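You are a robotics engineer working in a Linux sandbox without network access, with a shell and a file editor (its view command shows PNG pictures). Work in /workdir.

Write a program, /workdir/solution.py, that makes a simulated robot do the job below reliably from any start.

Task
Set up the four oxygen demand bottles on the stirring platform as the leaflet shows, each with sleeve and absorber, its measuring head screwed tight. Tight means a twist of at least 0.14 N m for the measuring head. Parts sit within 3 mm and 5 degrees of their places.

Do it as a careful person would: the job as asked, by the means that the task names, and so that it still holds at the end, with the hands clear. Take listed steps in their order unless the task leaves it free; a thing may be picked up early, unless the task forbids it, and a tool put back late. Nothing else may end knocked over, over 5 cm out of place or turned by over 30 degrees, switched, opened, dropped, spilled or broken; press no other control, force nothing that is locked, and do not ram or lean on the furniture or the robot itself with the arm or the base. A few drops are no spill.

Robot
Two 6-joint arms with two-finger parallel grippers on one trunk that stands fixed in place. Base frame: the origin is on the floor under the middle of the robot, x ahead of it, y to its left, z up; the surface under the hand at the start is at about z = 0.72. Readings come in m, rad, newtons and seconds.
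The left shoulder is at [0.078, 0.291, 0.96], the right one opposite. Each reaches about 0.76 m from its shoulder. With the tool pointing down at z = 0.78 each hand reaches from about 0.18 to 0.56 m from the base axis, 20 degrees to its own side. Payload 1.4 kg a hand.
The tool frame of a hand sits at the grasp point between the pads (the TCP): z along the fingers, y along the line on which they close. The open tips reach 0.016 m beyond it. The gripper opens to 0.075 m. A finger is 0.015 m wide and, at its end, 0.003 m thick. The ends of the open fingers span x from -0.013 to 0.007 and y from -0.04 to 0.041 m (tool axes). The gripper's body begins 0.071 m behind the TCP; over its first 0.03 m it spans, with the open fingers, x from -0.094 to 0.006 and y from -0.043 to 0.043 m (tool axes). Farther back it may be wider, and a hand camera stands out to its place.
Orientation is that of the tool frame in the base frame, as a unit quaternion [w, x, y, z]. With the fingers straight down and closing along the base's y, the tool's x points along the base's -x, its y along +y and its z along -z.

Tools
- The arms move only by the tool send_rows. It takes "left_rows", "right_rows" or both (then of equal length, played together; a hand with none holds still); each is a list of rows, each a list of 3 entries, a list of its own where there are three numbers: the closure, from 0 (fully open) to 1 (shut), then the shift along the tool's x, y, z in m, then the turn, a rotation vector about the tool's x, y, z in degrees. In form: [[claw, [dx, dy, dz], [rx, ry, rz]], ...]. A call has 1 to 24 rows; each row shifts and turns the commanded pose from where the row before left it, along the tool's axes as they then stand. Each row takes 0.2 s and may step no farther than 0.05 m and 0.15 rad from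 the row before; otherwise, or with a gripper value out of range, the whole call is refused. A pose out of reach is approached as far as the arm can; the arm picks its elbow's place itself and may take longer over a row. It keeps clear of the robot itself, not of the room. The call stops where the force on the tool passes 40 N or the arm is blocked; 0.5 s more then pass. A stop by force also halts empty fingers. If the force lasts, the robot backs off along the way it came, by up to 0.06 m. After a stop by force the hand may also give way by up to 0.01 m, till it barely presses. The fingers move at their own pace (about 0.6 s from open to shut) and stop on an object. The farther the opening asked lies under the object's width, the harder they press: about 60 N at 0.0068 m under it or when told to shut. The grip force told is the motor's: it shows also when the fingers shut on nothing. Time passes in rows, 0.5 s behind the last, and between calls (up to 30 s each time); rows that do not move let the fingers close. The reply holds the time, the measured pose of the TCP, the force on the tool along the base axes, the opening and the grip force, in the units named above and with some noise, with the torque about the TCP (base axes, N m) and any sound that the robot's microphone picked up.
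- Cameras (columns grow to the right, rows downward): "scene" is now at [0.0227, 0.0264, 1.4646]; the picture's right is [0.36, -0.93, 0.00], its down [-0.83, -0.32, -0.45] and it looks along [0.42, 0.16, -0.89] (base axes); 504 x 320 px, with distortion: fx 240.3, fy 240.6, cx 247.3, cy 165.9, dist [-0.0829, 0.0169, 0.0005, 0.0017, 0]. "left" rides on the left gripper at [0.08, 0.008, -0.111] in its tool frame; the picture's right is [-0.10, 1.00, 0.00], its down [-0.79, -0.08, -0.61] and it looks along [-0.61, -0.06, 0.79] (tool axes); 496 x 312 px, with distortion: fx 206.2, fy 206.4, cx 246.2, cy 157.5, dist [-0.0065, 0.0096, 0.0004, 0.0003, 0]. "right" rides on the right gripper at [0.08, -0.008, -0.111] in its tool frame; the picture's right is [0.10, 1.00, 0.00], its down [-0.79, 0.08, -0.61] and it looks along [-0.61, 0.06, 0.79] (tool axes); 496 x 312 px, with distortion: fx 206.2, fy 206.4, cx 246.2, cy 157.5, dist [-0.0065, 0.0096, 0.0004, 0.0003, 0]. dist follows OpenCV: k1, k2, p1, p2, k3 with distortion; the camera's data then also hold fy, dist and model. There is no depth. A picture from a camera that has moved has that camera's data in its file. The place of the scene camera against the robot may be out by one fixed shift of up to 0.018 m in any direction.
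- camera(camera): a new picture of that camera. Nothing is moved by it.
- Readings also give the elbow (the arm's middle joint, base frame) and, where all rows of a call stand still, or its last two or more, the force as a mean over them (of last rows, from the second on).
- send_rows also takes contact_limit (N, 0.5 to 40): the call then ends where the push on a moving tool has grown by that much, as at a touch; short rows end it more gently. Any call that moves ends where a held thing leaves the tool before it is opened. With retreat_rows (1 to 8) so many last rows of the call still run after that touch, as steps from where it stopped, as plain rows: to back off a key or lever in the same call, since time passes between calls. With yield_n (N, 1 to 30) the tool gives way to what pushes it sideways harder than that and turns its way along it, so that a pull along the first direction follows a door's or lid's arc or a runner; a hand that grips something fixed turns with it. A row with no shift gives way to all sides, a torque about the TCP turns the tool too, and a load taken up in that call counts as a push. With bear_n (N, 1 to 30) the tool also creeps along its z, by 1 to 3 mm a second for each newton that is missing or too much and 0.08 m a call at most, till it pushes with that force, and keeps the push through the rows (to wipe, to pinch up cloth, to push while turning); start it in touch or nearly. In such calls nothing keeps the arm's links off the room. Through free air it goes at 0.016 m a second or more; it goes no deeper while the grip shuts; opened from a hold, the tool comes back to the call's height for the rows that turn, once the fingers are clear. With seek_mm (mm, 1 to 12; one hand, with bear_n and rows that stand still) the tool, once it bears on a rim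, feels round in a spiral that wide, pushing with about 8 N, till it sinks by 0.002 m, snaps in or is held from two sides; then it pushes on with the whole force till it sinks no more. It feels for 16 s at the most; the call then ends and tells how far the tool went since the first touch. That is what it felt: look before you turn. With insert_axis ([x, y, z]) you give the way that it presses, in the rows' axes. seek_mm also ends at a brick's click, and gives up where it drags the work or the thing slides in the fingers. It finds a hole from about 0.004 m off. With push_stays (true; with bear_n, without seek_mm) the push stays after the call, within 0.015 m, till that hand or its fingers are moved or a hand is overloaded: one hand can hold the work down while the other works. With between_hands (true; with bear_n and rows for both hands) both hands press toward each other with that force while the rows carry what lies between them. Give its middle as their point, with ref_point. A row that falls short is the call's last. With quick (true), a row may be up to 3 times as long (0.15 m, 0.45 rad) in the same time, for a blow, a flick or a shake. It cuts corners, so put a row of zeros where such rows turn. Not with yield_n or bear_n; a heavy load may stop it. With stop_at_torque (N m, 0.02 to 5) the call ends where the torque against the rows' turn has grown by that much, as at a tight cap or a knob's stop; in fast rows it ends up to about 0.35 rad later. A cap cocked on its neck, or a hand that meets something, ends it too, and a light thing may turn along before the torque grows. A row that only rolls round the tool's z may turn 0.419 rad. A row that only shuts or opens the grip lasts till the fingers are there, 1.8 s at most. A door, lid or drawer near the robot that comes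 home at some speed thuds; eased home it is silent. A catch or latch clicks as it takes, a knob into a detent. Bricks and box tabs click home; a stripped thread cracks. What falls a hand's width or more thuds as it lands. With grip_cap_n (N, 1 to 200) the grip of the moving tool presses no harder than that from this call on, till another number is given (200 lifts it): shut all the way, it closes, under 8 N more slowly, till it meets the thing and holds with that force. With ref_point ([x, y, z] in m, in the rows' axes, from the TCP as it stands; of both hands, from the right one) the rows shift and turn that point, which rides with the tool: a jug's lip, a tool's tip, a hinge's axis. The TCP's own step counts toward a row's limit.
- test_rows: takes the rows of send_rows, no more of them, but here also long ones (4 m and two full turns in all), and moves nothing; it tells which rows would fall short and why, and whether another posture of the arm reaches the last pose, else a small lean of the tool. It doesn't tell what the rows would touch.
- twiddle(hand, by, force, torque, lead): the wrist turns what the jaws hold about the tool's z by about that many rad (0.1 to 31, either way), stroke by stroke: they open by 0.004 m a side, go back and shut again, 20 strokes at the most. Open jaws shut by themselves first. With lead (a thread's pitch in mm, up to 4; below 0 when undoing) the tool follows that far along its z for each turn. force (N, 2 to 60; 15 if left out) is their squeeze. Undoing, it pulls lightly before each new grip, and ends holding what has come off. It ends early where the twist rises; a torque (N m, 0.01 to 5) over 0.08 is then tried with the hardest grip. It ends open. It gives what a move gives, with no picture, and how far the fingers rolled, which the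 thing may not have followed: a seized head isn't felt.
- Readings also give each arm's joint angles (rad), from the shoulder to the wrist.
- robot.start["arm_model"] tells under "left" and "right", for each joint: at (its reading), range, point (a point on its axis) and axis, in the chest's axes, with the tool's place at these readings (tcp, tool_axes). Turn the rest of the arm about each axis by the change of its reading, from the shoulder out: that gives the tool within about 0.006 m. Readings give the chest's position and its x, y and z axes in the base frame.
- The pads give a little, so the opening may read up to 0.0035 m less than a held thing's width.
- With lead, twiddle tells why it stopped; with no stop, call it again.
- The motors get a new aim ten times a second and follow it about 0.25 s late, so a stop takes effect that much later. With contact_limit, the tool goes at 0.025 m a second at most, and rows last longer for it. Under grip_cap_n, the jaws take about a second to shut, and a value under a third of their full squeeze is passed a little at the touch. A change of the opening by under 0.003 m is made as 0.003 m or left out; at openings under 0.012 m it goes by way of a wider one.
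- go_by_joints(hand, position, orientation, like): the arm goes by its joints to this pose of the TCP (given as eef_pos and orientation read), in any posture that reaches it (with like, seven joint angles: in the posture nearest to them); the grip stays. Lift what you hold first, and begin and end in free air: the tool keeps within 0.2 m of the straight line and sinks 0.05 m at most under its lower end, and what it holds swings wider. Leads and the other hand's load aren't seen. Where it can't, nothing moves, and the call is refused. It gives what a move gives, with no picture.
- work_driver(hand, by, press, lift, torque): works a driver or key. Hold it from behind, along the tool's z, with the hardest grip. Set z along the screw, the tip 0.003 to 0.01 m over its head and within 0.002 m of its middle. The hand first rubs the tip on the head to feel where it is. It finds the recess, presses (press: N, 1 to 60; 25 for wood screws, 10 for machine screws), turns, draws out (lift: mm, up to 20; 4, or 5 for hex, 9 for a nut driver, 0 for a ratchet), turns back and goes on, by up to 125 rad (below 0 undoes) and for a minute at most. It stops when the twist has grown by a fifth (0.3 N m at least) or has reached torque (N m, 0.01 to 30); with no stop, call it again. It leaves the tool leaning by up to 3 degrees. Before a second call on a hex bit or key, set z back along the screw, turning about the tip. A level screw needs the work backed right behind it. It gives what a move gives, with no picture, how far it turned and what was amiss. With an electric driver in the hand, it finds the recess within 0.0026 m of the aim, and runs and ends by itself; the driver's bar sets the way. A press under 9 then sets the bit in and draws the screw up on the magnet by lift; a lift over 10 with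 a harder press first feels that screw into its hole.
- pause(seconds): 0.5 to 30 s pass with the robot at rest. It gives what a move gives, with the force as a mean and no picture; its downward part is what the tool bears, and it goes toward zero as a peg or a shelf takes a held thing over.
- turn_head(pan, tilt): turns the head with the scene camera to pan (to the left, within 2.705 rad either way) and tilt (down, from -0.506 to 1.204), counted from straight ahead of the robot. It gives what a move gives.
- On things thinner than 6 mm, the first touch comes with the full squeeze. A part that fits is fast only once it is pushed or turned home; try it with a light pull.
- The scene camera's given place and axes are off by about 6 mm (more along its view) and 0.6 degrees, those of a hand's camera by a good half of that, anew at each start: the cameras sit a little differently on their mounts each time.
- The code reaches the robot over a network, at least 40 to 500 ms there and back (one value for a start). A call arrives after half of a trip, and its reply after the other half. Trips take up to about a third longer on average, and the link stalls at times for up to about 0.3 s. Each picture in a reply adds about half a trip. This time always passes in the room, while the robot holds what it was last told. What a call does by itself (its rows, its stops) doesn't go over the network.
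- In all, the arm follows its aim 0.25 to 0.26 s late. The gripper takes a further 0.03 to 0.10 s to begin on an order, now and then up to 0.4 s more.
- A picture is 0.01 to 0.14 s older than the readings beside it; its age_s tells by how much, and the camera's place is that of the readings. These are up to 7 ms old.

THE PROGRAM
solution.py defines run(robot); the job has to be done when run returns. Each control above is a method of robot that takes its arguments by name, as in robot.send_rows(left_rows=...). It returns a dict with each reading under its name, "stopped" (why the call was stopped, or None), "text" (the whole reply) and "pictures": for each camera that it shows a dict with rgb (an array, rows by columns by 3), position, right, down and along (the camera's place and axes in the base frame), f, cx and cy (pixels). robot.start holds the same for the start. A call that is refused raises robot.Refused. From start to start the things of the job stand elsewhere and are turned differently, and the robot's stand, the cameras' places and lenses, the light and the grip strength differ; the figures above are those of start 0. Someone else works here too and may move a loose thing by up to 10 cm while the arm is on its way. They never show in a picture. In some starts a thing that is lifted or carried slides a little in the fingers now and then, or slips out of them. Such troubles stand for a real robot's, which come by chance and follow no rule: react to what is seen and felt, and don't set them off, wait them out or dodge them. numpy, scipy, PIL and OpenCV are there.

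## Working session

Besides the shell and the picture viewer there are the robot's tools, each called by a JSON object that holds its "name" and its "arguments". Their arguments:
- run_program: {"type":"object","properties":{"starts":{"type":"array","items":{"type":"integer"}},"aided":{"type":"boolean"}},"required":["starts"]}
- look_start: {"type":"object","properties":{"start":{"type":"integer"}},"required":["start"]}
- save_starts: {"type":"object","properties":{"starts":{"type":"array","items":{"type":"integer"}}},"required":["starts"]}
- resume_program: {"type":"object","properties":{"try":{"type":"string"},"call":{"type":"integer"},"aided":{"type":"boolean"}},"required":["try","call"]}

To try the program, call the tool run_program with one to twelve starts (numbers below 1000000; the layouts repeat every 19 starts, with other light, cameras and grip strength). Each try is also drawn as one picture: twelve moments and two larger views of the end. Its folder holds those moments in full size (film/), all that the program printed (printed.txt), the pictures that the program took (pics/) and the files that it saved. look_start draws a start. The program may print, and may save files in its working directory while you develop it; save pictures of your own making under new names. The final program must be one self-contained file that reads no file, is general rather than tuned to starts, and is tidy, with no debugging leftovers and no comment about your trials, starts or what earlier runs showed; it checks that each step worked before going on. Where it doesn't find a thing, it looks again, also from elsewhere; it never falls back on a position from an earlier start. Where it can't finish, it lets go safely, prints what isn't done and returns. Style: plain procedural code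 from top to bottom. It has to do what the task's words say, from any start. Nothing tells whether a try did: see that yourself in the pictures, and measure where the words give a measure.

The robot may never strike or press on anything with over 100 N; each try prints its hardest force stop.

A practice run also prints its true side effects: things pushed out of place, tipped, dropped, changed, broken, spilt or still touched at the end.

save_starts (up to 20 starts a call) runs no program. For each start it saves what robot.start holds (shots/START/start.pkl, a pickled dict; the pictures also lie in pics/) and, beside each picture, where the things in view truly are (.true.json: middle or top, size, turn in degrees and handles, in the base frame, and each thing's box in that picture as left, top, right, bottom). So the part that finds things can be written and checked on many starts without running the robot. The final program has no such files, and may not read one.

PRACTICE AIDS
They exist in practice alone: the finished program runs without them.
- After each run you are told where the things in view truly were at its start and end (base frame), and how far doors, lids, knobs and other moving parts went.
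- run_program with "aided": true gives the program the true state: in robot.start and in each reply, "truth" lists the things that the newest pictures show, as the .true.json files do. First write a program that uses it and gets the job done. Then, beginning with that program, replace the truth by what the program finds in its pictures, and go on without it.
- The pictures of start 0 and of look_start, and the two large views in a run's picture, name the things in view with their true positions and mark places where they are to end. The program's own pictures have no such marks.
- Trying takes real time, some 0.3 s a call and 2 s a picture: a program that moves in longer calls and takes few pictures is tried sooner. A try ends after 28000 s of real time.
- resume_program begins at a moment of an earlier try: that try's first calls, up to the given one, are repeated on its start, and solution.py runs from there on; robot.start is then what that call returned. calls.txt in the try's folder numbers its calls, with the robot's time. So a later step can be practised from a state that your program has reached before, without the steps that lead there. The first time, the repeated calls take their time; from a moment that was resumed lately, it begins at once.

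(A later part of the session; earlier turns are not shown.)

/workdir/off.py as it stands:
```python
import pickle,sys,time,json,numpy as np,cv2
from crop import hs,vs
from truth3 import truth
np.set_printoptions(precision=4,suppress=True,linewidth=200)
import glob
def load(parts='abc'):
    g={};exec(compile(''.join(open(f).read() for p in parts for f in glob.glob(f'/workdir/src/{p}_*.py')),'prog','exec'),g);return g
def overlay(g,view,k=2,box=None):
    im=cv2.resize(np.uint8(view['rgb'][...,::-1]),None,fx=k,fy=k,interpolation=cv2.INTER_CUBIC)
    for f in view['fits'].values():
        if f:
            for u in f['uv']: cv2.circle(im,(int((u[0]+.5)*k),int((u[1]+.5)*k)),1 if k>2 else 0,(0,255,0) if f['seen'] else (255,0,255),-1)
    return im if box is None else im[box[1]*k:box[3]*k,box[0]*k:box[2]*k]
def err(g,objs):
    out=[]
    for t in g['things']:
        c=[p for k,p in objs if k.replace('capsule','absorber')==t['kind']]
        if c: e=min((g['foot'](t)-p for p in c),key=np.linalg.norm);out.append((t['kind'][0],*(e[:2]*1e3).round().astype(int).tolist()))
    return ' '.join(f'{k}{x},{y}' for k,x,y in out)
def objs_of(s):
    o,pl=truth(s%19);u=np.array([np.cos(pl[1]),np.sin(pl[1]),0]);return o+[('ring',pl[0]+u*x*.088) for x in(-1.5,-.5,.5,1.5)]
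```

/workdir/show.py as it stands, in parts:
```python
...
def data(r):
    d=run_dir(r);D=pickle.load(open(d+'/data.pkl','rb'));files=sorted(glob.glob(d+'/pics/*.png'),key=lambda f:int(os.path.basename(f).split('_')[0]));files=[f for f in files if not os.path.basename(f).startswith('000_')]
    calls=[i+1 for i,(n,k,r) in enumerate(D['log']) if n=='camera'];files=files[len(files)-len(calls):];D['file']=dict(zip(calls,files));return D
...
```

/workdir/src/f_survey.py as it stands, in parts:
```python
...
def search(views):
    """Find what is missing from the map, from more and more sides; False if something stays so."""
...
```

```bash
cd /workdir && cat src/b_belief.py; cat dev.py e18.py mk.sh mkres.sh sim.py
```

```text
# ---------------------------------------------------------------- what the robot believes

def new_unknowns(mean, sigma):
    """Add numbers to the filter and return where they sit in it."""
    at = len(belief['mean']) + np.arange(len(mean))
    belief['mean'] = np.r_[belief['mean'], mean]
    belief['cov'] = block_diag(belief['cov'], np.diag(np.square(sigma)))
    return at


def loosen(at, sigma):
    belief['cov'][at, at] += np.square(sigma)


def restate(at, mean, sigma, slopes=None):
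    """Replace some numbers; they follow the other unknowns by their slopes, give or take sigma."""
    slopes = np.zeros((len(at), len(belief['mean']))) if slopes is None else slopes
    link = slopes @ belief['cov']
    belief['mean'][at] = mean
    belief['cov'][at, :], belief['cov'][:, at] = link, link.T
    belief['cov'][np.ix_(at, at)] = link @ slopes.T + np.diag(np.square(sigma))


def begin_belief():
    """An arm's errors are 6 joint offsets, 6 that change as it moves, and shifts of tool and base."""
    belief.update(mean=np.zeros(0), cov=np.zeros((0, 0)), spare=[])
    belief['scene'] = new_unknowns(np.zeros(6), [0.008] * 3 + [0.01] * 3)
    for hand in SIDE:
        sigma = np.r_[np.radians([0.5, 0.5, 0.5, 3, 3, 3]), PLAY, [0.003] * 3, 0.005, 0.005, 0.003]
        arms[hand] = {'at': new_unknowns(np.zeros(18), sigma), 'claw': 0.0, 'load': 0.0,
                      'borne': 0.0, 'bias': np.zeros(6), 'parked': False}


def take_readings(reply):
    """Store the arms' readings; the farther an arm has moved, the less is known of its play."""
    for hand, arm in arms.items():
        q = np.delete(reply[hand + '_joint angles'], 2)
        point, _, jacobian = forward(hand, q)
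        lever = jacobian[:3]
        q += lever.T @ np.linalg.solve(lever @ lever.T + 0.01 * np.eye(3),
                                       reply[hand + '_eef_pos'] - point)
        moved = np.maximum(np.abs(q - arm.get('q', q)) - 0.001, 0)
        kept = np.exp(-moved.sum() - moved / [0.01, 0.3, 0.3, 0.3, 0.3, 0.3])
        at = arm['at'][6:12]
        belief['mean'][at] *= kept
        belief['cov'][at, :] *= kept[:, None]
        belief['cov'][:, at] *= kept
        loosen(at, PLAY * np.sqrt(1 - kept ** 2))
        arm.update(q=q, opening=reply[hand + '_opening'], squeeze=reply[hand + '_grasp_force'],
                   twist=reply[hand + '_wrist_torque'][2])


def sag(hand, q, weight):
    """By how much the joints' aim must lead for the hand to carry this weight."""
    return forward(hand, q)[2][2] * weight / STIFFNESS if weight else np.zeros(6)


def joint_errors(hand):
    """True joint angles less those read, with the bending under the load."""
    arm = arms[hand]
    errors = belief['mean'][arm['at']]
    return errors[:6] + errors[6:12] - 0.18 * sag(hand, arm['q'], arm['borne'])


def true_pose(hand, q):
    """The true TCP, tool axes and Jacobian at these readings."""
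    point, axes, jacobian = forward(hand, q + joint_errors(hand))
    errors = belief['mean'][arms[hand]['at']]
    return point + axes @ errors[12:15] + errors[15:], axes, jacobian


def hand_frame(hand):
    """The true TCP and tool axes, and how they shift and turn with each unknown of the filter."""
    point, axes, jacobian = true_pose(hand, arms[hand]['q'])
    slopes = np.zeros((6, len(belief['mean'])))
    slopes[:, arms[hand]['at']] = np.hstack([jacobian, jacobian, np.eye(6, 3) @ axes, np.eye(6, 3)])
    return point, axes, slopes


def joints_for(hand, point, axes):
    """The readings at which the hand truly has this pose."""
    errors = belief['mean'][arms[hand]['at']]
    return inverse(hand, point - axes @ errors[12:15] - errors[15:], axes) - joint_errors(hand)


def joint_margin(hand, point, axes):
    """How far the joints stay from their limits at a pose; zero or less if it is out of reach."""
    q = joints_for(hand, point, axes)
    q[..., 2] += min(joint_errors(hand)[2], 0)
    return np.minimum(q - LOWEST, HIGHEST - q).min(-1)


def carried(slopes, lever):
    """The slopes of a frame, taken at a point that rides with it."""
    return np.vstack([slopes[:3] + np.cross(slopes[3:].T, lever).T, slopes[3:]])


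def thing_frame(thing):
    """A thing's foot, its axes and their slopes; a held thing's numbers count from the hand."""
    x = belief['mean'][thing['at']]
    if thing['hand']:
        point, axes, slopes = hand_frame(thing['hand'])
    else:
        point, axes, slopes = np.zeros(3), np.eye(3), np.zeros((6, len(belief['mean'])))
    axes = axes @ thing['frame']
    slopes = carried(slopes, axes @ x[:3])
    slopes[:3, thing['at'][:3]] = axes
    slopes[3:, thing['at'][3:]] = axes[:, :2]
    return point + axes @ x[:3], axes @ rotation([x[3], x[4], 0]), slopes


def looseness(thing):
    """The covariance by which a thing may shift and swing, on the bench or in the grip."""
    if thing['hand']:
        x, _, z = belief['mean'][thing['at'][:3]]
        swing = 0.04 * np.array([z, 0, -x, 0, 1])
        return np.diag([0.0015, 0.0002, 0.002, 0.003, 0]) ** 2 + np.outer(swing, swing)
    shift = np.diag([0.003, 0.003, 0.0005]) @ thing['frame'] @ np.eye(3, 5)
    up = thing['frame'][2]
    swing = 0.06 * np.r_[np.cross(up, [0, 0, -HEIGHT[thing['kind']] / 2]), up[:2]]
    return shift.T @ shift + np.outer(swing, swing)


def unsettle(thing, share=1.0):
    belief['cov'][np.ix_(thing['at'], thing['at'])] += share ** 2 * looseness(thing)


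def foot(thing):
    return thing_frame(thing)[0] if thing['hand'] else thing['frame'] @ belief['mean'][thing['at'][:3]]


def foot_and_axis(thing):
    place, axes, _ = thing_frame(thing)
    return place, axes[:, 2]


def middle_of(thing):
    place, axis = foot_and_axis(thing)
    return place + axis * HEIGHT[thing['kind']] / 2


def rest_at(thing, place, frame, sigma, slopes):
    """Take a thing to rest at a place, which follows the other unknowns by its slopes."""
    thing.update(frame=frame, hand=None, on=None)
    sigma = np.r_[np.abs(frame.T) @ sigma[:3], sigma[3] + 0.06 * np.abs(frame[2, :2])]
    restate(thing['at'], np.r_[place @ frame, 0, 0], sigma, np.eye(5, 3) @ frame.T @ slopes)


def every(kind):
    return [thing for thing in things if thing['kind'] == kind]


def loose(kind):
    return [thing for thing in every(kind) if not thing['on'] and not thing['hand']]


def held(hand):
    return next((thing for thing in things if thing['hand'] == hand), None)




# ================================================================ practice wrapper
import pickle, time, traceback, os
np.set_printoptions(precision=4, suppress=True, linewidth=200)
DEV = {'log': [], 'truth': None}


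class Tap:
    def __init__(self, robot):
        self.robot, self.start, self.Refused = robot, robot.start, robot.Refused

    def __getattr__(self, name):
        def call(**kw):
            r = getattr(self.robot, name)(**kw)
            if r.get('truth') is not None:
                DEV['truth'] = r['truth']
            slim = dict(r, pictures={c: {k: v for k, v in p.items() if k != 'rgb'} for c, p in (r.get('pictures') or {}).items()})
            DEV['log'].append((name, {k: v for k, v in kw.items() if 'rows' not in k}, slim))
            if r.get('stopped') or 'short by' in r['text'] or 'sound' in r['text'] or 'heard' in r['text']:
                say('>>', [l[:200] for l in r['text'].split('\n') if not any(l.startswith(k) for k in ['time_s', 'left_', 'right_', 'chest', 'head pan', 'taken', 'stops so']) and 'allow a turn' not in l])
            return r
        return call


def say(*a):
    if 'out' not in DEV:
        DEV['out'] = open('dev.txt', 'w')
    print('#%d' % len(DEV['log']), *a, file=DEV['out'], flush=True)


def state():
    return {'belief': belief, 'arms': arms, 'things': things, 'job': {k: v for k, v in job.items() if k not in ('robot', 'overview')},
            'overview': {k: v for k, v in job.get('overview', {}).items() if k not in ('maps', 'rgb', 'free', 'fits', 'bodies')}}


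def spy(name, after):
    inner = globals()[name]

    def outer(*a, **k):
        r = inner(*a, **k)
        after(r, *a, **k)
        return r
    globals()[name] = outer


def tag(t):
    if 'tag' not in t:
        DEV['n'] = DEV.get('n', -1) + 1
        t['tag'] = t['kind'][0] + str(DEV['n'])
    return t['tag']


def told(v, _):
    say('look', v['camera'], 'ok' if v['trusted'] else 'UNTRUSTED', ' '.join((tag(t) if f['seen'] else tag(t).upper()) + '!' * int(f['surprise'] > 16) + '*' * bool(t['hand']) for t in things if (f := v['fits'].get(id(t)))))
    DEV.setdefault('fits', {})[len(DEV['log'])] = {tag(t): {k: (np.float32(x) if k == 'uv' else x) for k, x in f.items() if k not in ('points', 'normals', 'stripe')} for t in things if (f := v['fits'].get(id(t)))}


spy('digest', told)
spy('confirmed', lambda r, views, t, *a: r and say('new', tag(t), foot(t)))
spy('best_fit', lambda r, views, kind, spots: say('fit', kind, round(r[0], 2), (r[1] + r[2][:, 2] * HEIGHT[kind] / 2).round(3), r[2][:, 2].round(2)))
real_run = globals().get('run')


def run(robot):
    t0 = time.process_time()
    try:
        dev_main(Tap(robot))
    except Exception:
        print(traceback.format_exc()[-350:])
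    finally:
        pickle.dump({'log': DEV['log'], 'fits': DEV.get('fits'), 'marks': DEV.get('marks'), 'leads': DEV.get('leads'), 'start': robot.start, 'state': state()}, open('data.pkl', 'wb'))
        print('calls', len(DEV['log']), 'cpu', round(time.process_time() - t0))


def dev_main(robot):
    real_run(robot)


def true_of(t):
    c = [x for x in DEV['truth'] or [] if t['kind'] in x['name'].replace('oxygen demand ', '')]
    if not c:
        return None
    p = foot(t) + foot_and_axis(t)[1] * HEIGHT[t['kind']] / 2
    x = min(c, key=lambda x: np.linalg.norm(x['centre'] - p))
    return x if np.linalg.norm(x['centre'] - p) < 0.05 else None


def mm(v):
    return (np.array(v) * 1e3).round(1).tolist()


def lined(r, hand, place, azimuth, cameras, support, aside):
    t = held(hand)
    a, b = true_of(t), support and (true_of(support) if support['kind'] != 'ring' else None)
    x = belief['mean'][t['at']]
    say('line_up', r, tag(t), 'err', mm(foot(t) - place()), 'in hand', mm(x[:3]), np.degrees(x[3:]).round(1), 'open', arms[hand]['opening'],
        *(['TRUE', mm(np.array(a['centre'][:2]) - b['centre'][:2]) if b else '', 'dz', mm(a['foot_top_z'][0] - foot(t)[2]), 'tilt', a['tilt']] if a else []))


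def sat(r, t, s, cameras):
    height = FIT[t['kind']]['rest']
    a = true_of(t)
    say('seated', r, tag(t), mm(foot(t) - foot(s) - UP * height), np.degrees(belief['mean'][t['at'][3:]]).round(1), *(['TRUE', a['foot_top_z'][0], a['tilt']] if a else []))


def swung(r, hand, head, *a):
    h, b = true_of(head), true_of(head['on'])
    say('regrip', r, 'slack', mm(slack_of(head)), *(['TRUE', h['foot_top_z'][0], 'yaw', (h['yaw'] - b['yaw']) % 360, b['yaw'], 'tilt', h['tilt'], b['tilt']] if h and b else []))


def before(name, note):
    inner = globals()[name]

    def outer(*a, **k):
        note(*a, **k)
        return inner(*a, **k)
    globals()[name] = outer


def mark():
    DEV.setdefault('marks', {})[len(DEV['log'])] = pickle.dumps(state())


spy('line_up', lined)
spy('seated', sat)
spy('regrip', swung)
spy('lower', lambda r, hand, place, az, slack: say('lower', r, mm(foot(held(hand)) - place)))
spy('take', lambda r, part, hand, *a: say('take', r, tag(part), 'open', arms[hand]['opening'], arms[hand]['squeeze']))
spy('close_in', lambda r, hand, kind, t, pose, hover: say('close_in', r, hand, t and tag(t[0]), mm(hand_frame(hand)[0] - pose()[0])))
spy('travel', lambda r, hand, p, a: r or say('TRAVEL FAILED', hand, p, hand_frame(hand)[0]))
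spy('plan_strokes', lambda r, head: say('strokes', r and (r[0], np.degrees([r[1][0], *r[2:4]]).round())))
spy('plan_tightening', lambda r, head: say('tightening', r and (r[0], r[1][2], np.degrees([r[1][0], *r[2:4], *r[4]]).round())))
spy('turn', lambda r, hand, head, grip, start, end, *a: end < start and say('turn', hand[0], round(np.degrees(end)), round(np.degrees(azimuth_and_tilt(hand_frame(hand)[1])[0]), 1), 'T', arms[hand]['twist'], arms[OTHER[hand]]['twist'], 'Fz', DEV['log'][-1][2][hand + '_ft_force'][2]))
spy('screw_on', lambda r, head: say('SCREWED', r, tag(head), mm(slack_of(head))))
before('carry_out', lambda part, support, c: say('CARRY', tag(part), foot(part), support and tag(support), c['hand'], np.degrees([c['slant'], c['take'], c['give']]).round(), round(c['cost'], 1)))
before('recover', lambda part, hand: (say('RECOVER', tag(part)), print('recover', tag(part), len(DEV['log']), end='; ')))
before('fill', lambda kind: mark())
before('screw_on', lambda head: mark())
before('let_go', lambda hand, support, *a: say('let_go', arms[hand]['opening'], arms[hand]['squeeze']))


def too_many(part, hand):
    DEV['recoveries'] = DEV.get('recoveries', 0) + 1
    if DEV['recoveries'] > DEV.get('most', 5):
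        raise SystemError('gave up')


before('recover', too_many)

spy('inspect', lambda r, t: say('inspect', r, tag(t)))
before('search', lambda views: len(DEV['log']) > 10 and print('search', missing(), len(DEV['log']), end='; '))
cd /workdir; cat src/*.py dev.py e18.py $1 > solution.py
# mkres.sh RUN CALL: resume build
cd /workdir; cat res.py > e23.py; cat >> e23.py <<EOT


def dev_main(robot):
    restore(robot, '$1', $2)
    DEV['most'] = ${3:-6}
    follow_leaflet()
    print(shortfalls())
EOT
sh mk.sh e23.py
"""Offline stand-in: perfect arms, crude pictures, crude grasping."""
import os;os.environ['OMP_NUM_THREADS']=os.environ['OPENBLAS_NUM_THREADS']='1'
from off import *
from scipy.spatial.transform import Rotation as Rot
G=load('a');forward,inverse,heading,UP,PROFILE=[G[k] for k in('forward','inverse','heading','UP','PROFILE')]
COL={'ring':(205,205,195),'bottle':(55,35,25),'sleeve':(120,45,35),'head':(215,212,200),'absorber':(215,215,205)}
WIDTH={'bottle':.055,'sleeve':.0164,'absorber':.011,'head':.051}
class Sim:
    class Refused(Exception): pass
    def __init__(s,n):
        s.start=pickle.load(open(f'/workdir/shots/{n%19}/start.pkl','rb'));s.t=0;s.calls=0;s.hook=None;s.worst={}
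        s.objs=[{'kind':k.replace('capsule','absorber'),'p':np.array(p),'R':np.eye(3),'hand':None,'turn':0} for k,p in objs_of(n)]
        for o in s.objs:
            if o['kind']=='ring': o['p'][2]=0.748
        s.pl=truth(n%19)[1];rng=np.random.default_rng(n)
        extra=json.load(open('/workdir/extra.json')).get(str(n%19),{}) if os.path.exists('/workdir/extra.json') else {}
        for k,p in extra.get('things',[]): s.objs.append({'kind':k,'p':np.array([*p,.72]),'R':np.eye(3),'hand':None,'turn':0})
        for k,y in(('head',-.2),('bottle',.5)):
            while sum(o['kind']==k for o in s.objs)<4:
                p=np.array([rng.uniform(.25,.6),y+rng.uniform(-.15,.15),.72])
                if min(np.linalg.norm((p-o['p'])[:2]) for o in s.objs)>.095: s.objs.append({'kind':k,'p':p,'R':np.eye(3),'hand':None,'turn':0})
        a=s.pl[1]%np.pi;s.leaf=extra.get('leaflet') or [*(s.pl[0]+heading(a-np.pi/2)*.24)[:2],a]
        s.arm={}
        for h in('left','right'):
            q=np.delete(s.start[h+'_joint angles'],2);P,A,_=forward(h,q);pic=s.start['pictures'][h]
            s.arm[h]={'q':q,'cmd':(P,A),'open':.075,'T':0,'mount':((pic['position']-P)@A,A.T@np.array([pic['right'],pic['down'],pic['along']]).T)}
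        s.scene=dict(s.start['pictures']['scene']);s.start=dict(s.start,**s.reply());s.start['pictures']={c:s.render(c) for c in('scene','left','right')}
    def reply(s,text=''):
        s.calls+=1;r={'stopped':None,'text':text,'pictures':{},'time_s':s.t}
        for h,a in s.arm.items():
            r.update({h+'_joint angles':np.insert(a['q'],2,0).round(3).tolist(),h+'_eef_pos':forward(h,a['q'])[0].round(4).tolist(),h+'_opening':a['open'],h+'_grasp_force':40.*any(o['hand']==h for o in s.objs),h+'_wrist_torque':[0,0,a['T']],h+'_ft_force':[0,0,0]})
        return r
    def floor(s,o):
        z=0.72+0.007*(o['kind']=='absorber')
        for b in s.objs:
            d=np.hypot(*(o['p']-b['p'])[:2]);k=(o['kind'],b['kind'])
            S={('bottle','ring'):(0,.004,.014),('sleeve','bottle'):(.091,.004,.125),('absorber','sleeve'):(.004,.0018,.046),('head','bottle'):(.119-min(o['turn'],4*np.pi)/(4*np.pi)*.008,.0035,.128)}.get(k)
            if S and d<.02 and not b['hand']: z=max(z,b['p'][2]+(S[0] if d<S[1] else S[2]))
        return z
    def put(s,h,P,A):
        a=s.arm[h];a['cmd']=(P,A);o=next((o for o in s.objs if o['hand']==h),None);q=inverse(h,P,A)
        w=2.5*(o['kind']=='bottle')+.6*(o['kind']=='head') if o else 0;Jz=forward(h,a['q'])[2][2]/G['STIFFNESS'];F=G['FRICTION']*1.15;aim=q
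        def at(f): x=aim-Jz*(w-f);return np.clip(a['q'],x-F,x+F)
        q=at(0)
        if o:
            z0=s.floor(o);old=o['R'],o['p'];on=o['kind']=='head' and .85<old[1][2]<.8675
            def zf(f): P,A,_=forward(h,at(f));return (P+A@o['rel'][0])[2]
            f=0
            if zf(0)<z0 and old[1][2]>z0-.002:
                lo,hi=0,40
                for _ in range(12): f=(lo+hi)/2;lo,hi=(f,hi) if zf(f)<z0 else (lo,f)
            q=at(f);P,A,_=forward(h,q);o['p'],o['R']=P+A@o['rel'][0],A@o['rel'][1]
            if o['kind']=='bottle' and any(b['kind']=='head' and np.hypot(*(b['p']-old[1])[:2])<.01 for b in s.objs): o['R'],o['p']=old
            if on and (f>0 or o['turn']>.5):
                o['turn']-=Rot.from_matrix(o['R']@old[0].T).as_rotvec()[2];a['T']=float(np.clip((o['turn']-4*np.pi)*16,0,2.5));o['R']=Rot.from_rotvec([0,0,Rot.from_matrix(o['R']).as_rotvec()[2]]).as_matrix()
                if not any(b['hand'] and b['kind']=='bottle' for b in s.objs): o['turn']=min(o['turn'],4*np.pi+.1*(f>18));a['T']=.1
                o['p']=old[1].copy();o['p'][2]=s.floor(o)
        a['q']=q;s.t+=.2
        if s.hook: s.hook(s,h,o)
        P,A,_=forward(h,q);c,r=G['arm_balls'](h,P,A,a['open']);g='left' if h=='right' else 'right'
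        far=[b for b in s.objs if not b['hand'] and np.hypot(*(b['p']-P)[:2])>.03]
        gaps={'thing':G['box_gap'](c,r,[[*b['p'][:2],0,0,0,G['RADIUS'][b['kind']]*(.6 if b['kind']=='bottle' and k else 1),b['p'][2]+(G['HEIGHT'][b['kind']] if k else min(.09,G['HEIGHT'][b['kind']]))] for b in far for k in(0,1)]),'body':G['box_gap'](c,r,G['BODY']),'table':(c[:,2]-r).min()-.72,
              'arm':G['ball_gap'](c,r,*G['arm_balls'](g,*forward(g,s.arm[g]['q'])[:2],s.arm[g]['open']))}
        for k,v in gaps.items(): s.worst[k]=min(s.worst.get(k,(1,0)),(round(float(v),3),s.calls))
    def let_go(s,o):
        o['hand']=None;o['R']=np.eye(3);o['p'][2]=s.floor(o)
    def send_rows(s,left_rows=None,right_rows=None,**kw):
        for h,rows in(('left',left_rows),('right',right_rows)):
            assert rows is None or 1<=len(rows)<=24
            for c,d,w in rows or []:
                a=s.arm[h];assert np.linalg.norm(d)<=.05 and np.linalg.norm(w)<=8.59,(d,w);P,A=a['cmd'];s.put(h,P+A@d,A@Rot.from_rotvec(w,degrees=True).as_matrix())
                P,A,_=forward(h,a['q']);o=next((o for o in s.objs if o['hand']==h),None)
                if c<.75:
                    if o: s.let_go(o)
                    a['open']=.075*(1-c);a['T']=0
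                elif not o:
                    tip=P+A[:,2]*.014;near=[b for b in s.objs if b['kind']!='ring' and np.hypot(*(b['p']-tip)[:2])<.015 and 0<tip[2]-b['p'][2]<G['HEIGHT'][b['kind']]+.004]
                    if near and a['open']>0:
                        o=max(near,key=lambda b:WIDTH[b['kind']] if b['kind']!='bottle' else 0.001)
                        if o['p'][2]<.74: o['p']=o['p']-A[:,1]*((o['p']-P)@A[:,1])
                        o['hand']=h;o['rel']=((o['p']-P)@A,A.T@o['R']);a['open']=WIDTH[o['kind']]
                    else: a['open']=0.
        return s.reply()
    def go_by_joints(s,hand,position,orientation,like=None): s.put(hand,np.array(position),Rot.from_quat(np.roll(orientation,-1)).as_matrix());return s.reply()
    def turn_head(s,pan,tilt):
        al=heading(np.float64(pan))*np.cos(tilt)-UP*np.sin(tilt);r=heading(np.float64(pan-np.pi/2));s.scene.update(along=al,right=r,down=np.cross(al,r));return s.reply()
    def pause(s,seconds): return s.reply()
    def camera(s,camera): s.calls+=1;return {'pictures':{camera:s.render(camera)},'text':'','stopped':None}
    def render(s,c):
        if c=='scene': p=dict(s.scene);E=np.array(p['position']);X=np.array([p['right'],p['down'],p['along']]).T
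        else:
            p=dict(pickle.load(open('/workdir/shots/0/start.pkl','rb'))['pictures'][c]) if not hasattr(s,'pp') or c not in s.pp else dict(s.pp[c]);s.pp=getattr(s,'pp',{})|{c:p}
            P,A,_=forward(c,s.arm[c]['q']);E=P+A@s.arm[c]['mount'][0];X=A@s.arm[c]['mount'][1];p=dict(p,position=E,right=X[:,0],down=X[:,1],along=X[:,2])
        p['dist']=[0]*5;H,W=p['rgb'].shape[:2];K=3;im=np.full((H*K,W*K,3),(160,160,152),np.uint8)
        def uv(x):
            l=(np.reshape(x,(-1,3))-E)@X
            if l[:,2].min()<.01: return None
            return np.round(((np.c_[p['f']*l[:,0]/l[:,2]+p['cx'],p['fy']*l[:,1]/l[:,2]+p['cy']]+.5)*K-.5).clip(-2e4,2e4)*16).astype(np.int32)
        def hull(x,col):
            u=uv(x)
            if u is not None: cv2.fillConvexPoly(im,cv2.convexHull(u),col,8,4)
        def box(c,a,l,w,z0,z1,col): hull([np.r_[c[:2],z]+heading(np.float64(a))*l*i+heading(np.float64(a+np.pi/2))*w*j for i in(-1,1) for j in(-1,1) for z in(z0,z1)],col)
        a=s.leaf[2];hull([np.r_[s.leaf[:2],.72]+heading(np.float64(a))*i*.21+(UP+.3*heading(np.float64(a-np.pi/2)))*z for i in(-1,1) for z in(0,.27)],(215,210,195))
        box(s.pl[0],s.pl[1],.185,.055,.72,.748,(55,95,95));C=heading(np.arange(40)*np.pi/20);items=[]
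        for o in s.objs:
            if o['kind']=='ring':
                o_,i_=uv([o['p']+C*.0351+UP*z for z in(0,.014)]),uv(o['p']+C*.0307+UP*.014)
                if o_ is not None:
                    m=im.copy();cv2.fillConvexPoly(im,cv2.convexHull(o_),COL['ring'],8,4);k=np.zeros(im.shape[:2],np.uint8);k2=k.copy();cv2.fillConvexPoly(k,cv2.convexHull(i_),1,8,4);cv2.fillConvexPoly(k2,cv2.convexHull(uv(o['p']+C*.029)),1,8,4);im[(k&k2)>0]=(55,95,95)
                continue
            pr=PROFILE[o['kind']];top=pr[:,1].argmax()
            for (r0,z0),(r1,z1) in zip(pr[1:top],pr[2:top+1]):
                lo=z0
                if o['kind']=='absorber' and not o['hand'] and o['p'][2]<.73: lo=max(z0,.016)
                for b in s.objs:
                    if (o['kind'],b['kind']) in(('sleeve','bottle'),('absorber','sleeve')) and np.hypot(*(o['p']-b['p'])[:2])<.004: lo=max(lo,b['p'][2]+G['HEIGHT'][b['kind']]-o['p'][2])
                if z1>=lo: items.append((-round(np.hypot(*(o['p']-E)[:2])/.02),-abs(o['p'][2]+z1-E[2]),o['p']+np.vstack([C*r0+UP*lo,C*r1+UP*z1])@o['R'].T,(35,35,35) if o['kind']=='head' and z1<.0171 else COL[o['kind']]))
        for it in sorted(items,key=lambda i:i[:2]): hull(*it[2:])
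        if c=='scene': box(np.array([.11,0]),0,.045,.43,.86,.86,(70,68,68))
        for h,a in s.arm.items():
            P,A,_=forward(h,a['q'])
            if h==c:
                for k in(1,-1):
                    u=uv(P+((np.vstack([[[-0.06,0.025,-0.065],[0.0067,0.025,-0.06]],G['FINGER']])+[0,a['open']/2,0])*[1,k,1])@A.T)
                    if u is not None: cv2.fillPoly(im,[u],(30,30,32),8,4)
            else:
                for x,r in zip(*G['arm_balls'](h,P,A,a['open'])):
                    u=uv(x)
                    if u is not None: cv2.circle(im,tuple(u[0].tolist()),int(16*K*p['f']*r/np.linalg.norm(x-E)),(30,30,32),-1,8,4)
        p['rgb']=cv2.GaussianBlur(cv2.resize(im,(W,H),interpolation=cv2.INTER_AREA),(0,0),.6);return p
    def verdict(s):
        want={'bottle':.748,'sleeve':.839,'absorber':.843,'head':.859}
        return {k:sum(o['kind']==k and abs(o['p'][2]-z)<.002 and (k!='head' or o['turn']>4*np.pi+.03) for o in s.objs) for k,z in want.items()}
if __name__=='__main__':
    src=open('/workdir/solution.py').read()
    for n in map(int,sys.argv[1:]):
        os.makedirs(f'/tmp/sim{n}',exist_ok=True);os.chdir(f'/tmp/sim{n}');g={};exec(compile(src,'/workdir/solution.py','exec'),g);s=Sim(n);print('==',n);g['run'](s);print(*s.verdict().values(),s.worst,round(s.t))
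```

```bash
cd /workdir && cat > t55.py <<'E'
from show import *
import re,glob,os,sys
for d in sorted(glob.glob('runs/0[2-4]*')):
    r=os.path.basename(d)
    if int(r[:3])<24: continue
    try: D=data(r)
    except Exception as e: continue
    for i,(n,k,rep) in enumerate(D['log'],1):
        t=rep.get('text','') if isinstance(rep,dict) else ''
        if 'short by' in t:
            m=re.search(r'out of reach.*?(?=\n|$)',t)
            print(r,i,n,[x for x in k if 'rows' in x],len(k.get('left_rows',k.get('right_rows',[]))),rep.get('stopped'),(m.group(0) if m else t)[:260])
E
python3 t55.py | head -60
```

```text
024_start8 333 send_rows [] 0 None out of reach, approached as far as the arm can: row 11 (row 11: the arm would meet the robot's body; short by 0.009 m and 0.017 rad)
024_start8 338 send_rows [] 0 None out of reach, approached as far as the arm can: row 17 (row 17: the arm would meet the robot's body; short by 0.011 m and 0.052 rad)
024_start8 361 send_rows [] 0 None out of reach, approached as far as the arm can: row 16 (row 16: the arm would meet the robot's body; short by 0.012 m and 0.07 rad)
024_start8 363 send_rows [] 0 None out of reach, approached as far as the arm can: row 1 (row 1: the arm would meet the robot's body; short by 0.01 m and 0.0 rad)
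024_start8 366 send_rows [] 0 None out of reach, approached as far as the arm can: row 1 (row 1: the arm would meet the robot's body; short by 0.018 m and 0.07 rad)
024_start8 368 send_rows [] 0 None out of reach, approached as far as the arm can: row 1 (row 1: the arm would meet the robot's body; short by 0.013 m and 0.0 rad)
024_start8 389 send_rows [] 0 None out of reach, approached as far as the arm can: row 16 (row 16: the arm would meet the robot's body; short by 0.008 m and 0.035 rad)
024_start8 391 send_rows [] 0 None out of reach, approached as far as the arm can: row 1 (row 1: the arm would meet the robot's body; short by 0.024 m and 0.017 rad)
024_start8 394 send_rows [] 0 None out of reach, approached as far as the arm can: row 1 (row 1: the arm would meet the robot's body; short by 0.014 m and 0.07 rad)
024_start8 396 send_rows [] 0 None out of reach, approached as far as the arm can: row 1 (row 1: the arm would meet the robot's body; short by 0.024 m and 0.017 rad)
024_start8 417 send_rows [] 0 None out of reach, approached as far as the arm can: row 17 (row 17: the arm would meet the robot's body; short by 0.017 m and 0.087 rad)
024_start8 419 send_rows [] 0 None out of reach, approached as far as the arm can: row 1 (row 1: the arm would meet the robot's body; short by 0.025 m and 0.017 rad)
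024_start8 422 send_rows [] 0 None out of reach, approached as far as the arm can: row 1 (row 1: the arm would meet the robot's body; short by 0.011 m and 0.052 rad)
024_start8 424 send_rows [] 0 None out of reach, approached as far as the arm can: row 1 (row 1: the arm would meet the robot's body; short by 0.025 m and 0.017 rad)
024_start8 445 send_rows [] 0 None out of reach, approached as far as the arm can: row 16 (row 16: the arm would meet the robot's body; short by 0.018 m and 0.087 rad)
024_start8 447 send_rows [] 0 None out of reach, approached as far as the arm can: row 1 (row 1: the arm would meet the robot's body; short by 0.011 m and 0.0 rad)
028_start1997 720 send_rows [] 0 None out of reach, approached as far as the arm can: row 1 (row 1: the arm can't take that pose from this posture; short by 0.0 m and 0.052 rad)
028_start1997 734 send_rows [] 0 None out of reach, approached as far as the arm can: row 1 (row 1: the arm can't take that pose from this posture; short by 0.0 m and 0.07 rad)
028_start1997 755 send_rows [] 0 None out of reach, approached as far as the arm can: row 1 (row 1: the arm can't take that pose from this posture; short by 0.0 m and 0.07 rad)
028_start1997 766 send_rows [] 0 None out of reach, approached as far as the arm can: row 1 (row 1: the arm can't take that pose from this posture; short by 0.0 m and 0.052 rad)
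028_start1997 788 send_rows [] 0 None out of reach, approached as far as the arm can: row 1 (row 1: the arm can't take that pose from this posture; short by 0.0 m and 0.087 rad)
028_start1997 797 send_rows [] 0 None out of reach, approached as far as the arm can: row 1 (row 1: the arm can't take that pose from this posture; short by 0.0 m and 0.07 rad)
028_start1997 1020 send_rows [] 0 None out of reach, approached as far as the arm can: row 1 (row 1: the arm can't take that pose from this posture; short by 0.0 m and 0.087 rad)
030_start2016 921 send_rows [] 0 None out of reach, approached as far as the arm can: row 1 (row 1: the arm can't take that pose from this posture; short by 0.0 m and 0.052 rad)
030_start2016 934 send_rows [] 0 None out of reach, approached as far as the arm can: row 1 (row 1: the arm can't take that pose from this posture; short by 0.0 m and 0.07 rad)
030_start2016 1058 send_rows [] 0 stopped in row 3 (left hand): the force on the tool passed its limit at 40 N (the readings are from after the stop); the commanded pose is now the measured one out of reach, approached as far as the arm can: row 3 (row 3: the arm can't take that pose from this posture; short by 0.012 m and 0.017 rad)
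043_start5702 982 send_rows [] 0 None out of reach, approached as far as the arm can: row 9 (row 9: the arm would meet the other arm; short by 0.009 m and 0.0 rad)
043_start5702 984 send_rows [] 0 None out of reach, approached as far as the arm can: row 2 (row 2: the arm would meet the other arm; short by 0.008 m and 0.0 rad)
043_start5702 985 send_rows [] 0 None out of reach, approached as far as the arm can: row 5 (row 5: the arm can't take that pose from this posture; short by 0.01 m and 0.0 rad)
043_start5702 986 send_rows [] 0 None out of reach, approached as far as the arm can: row 1 (row 1: the arm can't take that pose from this posture; short by 0.011 m and 0.017 rad)
043_start5702 994 send_rows [] 0 None out of reach, approached as far as the arm can: row 7 (row 7: the arm can't take that pose from this posture; short by 0.01 m and 0.017 rad)
043_start5702 995 send_rows [] 0 None out of reach, approached as far as the arm can: row 2 (row 2: the arm can't take that pose from this posture; short by 0.01 m and 0.017 rad)
043_start5702 996 send_rows [] 0 None out of reach, approached as far as the arm can: row 1 (row 1: the arm can't take that pose from this posture; short by 0.016 m and 0.035 rad)
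043_start5702 1001 send_rows [] 0 None out of reach, approached as far as the arm can: row 10 (row 10: the arm would meet the other arm; short by 0.031 m and 0.07 rad)
043_start5702 1044 send_rows [] 0 None out of reach, approached as far as the arm can: row 9 (row 9: the arm would meet the other arm; short by 0.027 m and 0.052 rad)
043_start5702 1068 send_rows [] 0 None out of reach, approached as far as the arm can: row 9 (row 9: the arm can't take that pose from this posture; short by 0.022 m and 0.052 rad)
043_start5702 1069 send_rows [] 0 None out of reach, approached as far as the arm can: row 1 (row 1: the arm can't take that pose from this posture; short by 0.012 m and 0.035 rad)
043_start5702 1070 send_rows [] 0 None out of reach, approached as far as the arm can: row 1 (row 1: the arm can't take that pose from this posture; short by 0.013 m and 0.052 rad)
043_start5702 1078 send_rows [] 0 None out of reach, approached as far as the arm can: row 10 (row 10: the arm can't take that pose from this posture; short by 0.021 m and 0.052 rad)
043_start5702 1079 send_rows [] 0 None out of reach, approached as far as the arm can: row 1 (row 1: the arm can't take that pose from this posture; short by 0.019 m and 0.052 rad)
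043_start5702 1080 send_rows [] 0 None out of reach, approached as far as the arm can: row 1 (row 1: the arm can't take that pose from this posture; short by 0.009 m and 0.0 rad)
043_start5702 1085 send_rows [] 0 None out of reach, approached as far as the arm can: row 8 (row 8: the arm would meet the other arm; short by 0.004 m and 0.0 rad)
043_start5702 1123 send_rows [] 0 None out of reach, approached as far as the arm can: row 7 (row 7: the arm would meet the other arm; short by 0.013 m and 0.035 rad)
043_start5702 1143 send_rows [] 0 None out of reach, approached as far as the arm can: row 11 (row 11: the arm can't take that pose from this posture; short by 0.012 m and 0.017 rad)
043_start5702 1144 send_rows [] 0 None out of reach, approached as far as the arm can: row 1 (row 1: the arm can't take that pose from this posture; short by 0.019 m and 0.052 rad)
043_start5702 1145 send_rows [] 0 None out of reach, approached as far as the arm can: row 1 (row 1: the arm can't take that pose from this posture; short by 0.018 m and 0.052 rad)
043_start5702 1153 send_rows [] 0 None out of reach, approached as far as the arm can: row 18 (row 18: the arm is stretched; short by 0.013 m and 0.035 rad)
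043_start5702 1154 send_rows [] 0 None out of reach, approached as far as the arm can: row 1 (row 1: the arm is stretched; short by 0.019 m and 0.052 rad)
043_start5702 1155 send_rows [] 0 None out of reach, approached as far as the arm can: row 1 (row 1: the arm is stretched; short by 0.03 m and 0.035 rad)
043_start5702 1182 send_rows [] 0 None out of reach, approached as far as the arm can: row 2 (row 2: the arm would meet the other arm; short by 0.022 m and 0.087 rad)
043_start5702 1183 send_rows [] 0 None out of reach, approached as far as the arm can: row 1 (row 1: the arm would meet the other arm; short by 0.005 m and 0.0 rad)
043_start5702 1199 send_rows [] 0 None out of reach, approached as far as the arm can: row 2 (row 2: the arm would meet the other arm; short by 0.003 m and 0.0 rad)
043_start5702 1200 send_rows [] 0 None out of reach, approached as far as the arm can: row 1 (row 1: the arm would meet the other arm; short by 0.003 m and 0.0 rad)
043_start5702 1346 send_rows [] 0 None out of reach, approached as far as the arm can: row 2 (row 2: the arm would meet the other arm; short by 0.006 m and 0.0 rad)
043_start5702 1347 send_rows [] 0 None out of reach, approached as far as the arm can: row 1 (row 1: the arm would meet the other arm; short by 0.01 m and 0.035 rad)
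043_start5702 1348 send_rows [] 0 None out of reach, approached as far as the arm can: row 1 (row 1: the arm would meet the other arm; short by 0.02 m and 0.087 rad)
043_start5702 1352 send_rows [] 0 None out of reach, approached as far as the arm can: row 2 (row 2: the arm would meet the other arm; short by 0.023 m and 0.07 rad)
043_start5702 1353 send_rows [] 0 None out of reach, approached as far as the arm can: row 1 (row 1: the arm would meet the other arm; short by 0.036 m and 0.087 rad)
043_start5702 1354 send_rows [] 0 None out of reach, approached as far as the arm can: row 15 (row 15: the arm is stretched; short by 0.012 m and 0.0 rad)
043_start5702 1355 send_rows [] 0 None out of reach, approached as far as the arm can: row 1 (row 1: the arm is stretched; short by 0.01 m and 0.0 rad)
```

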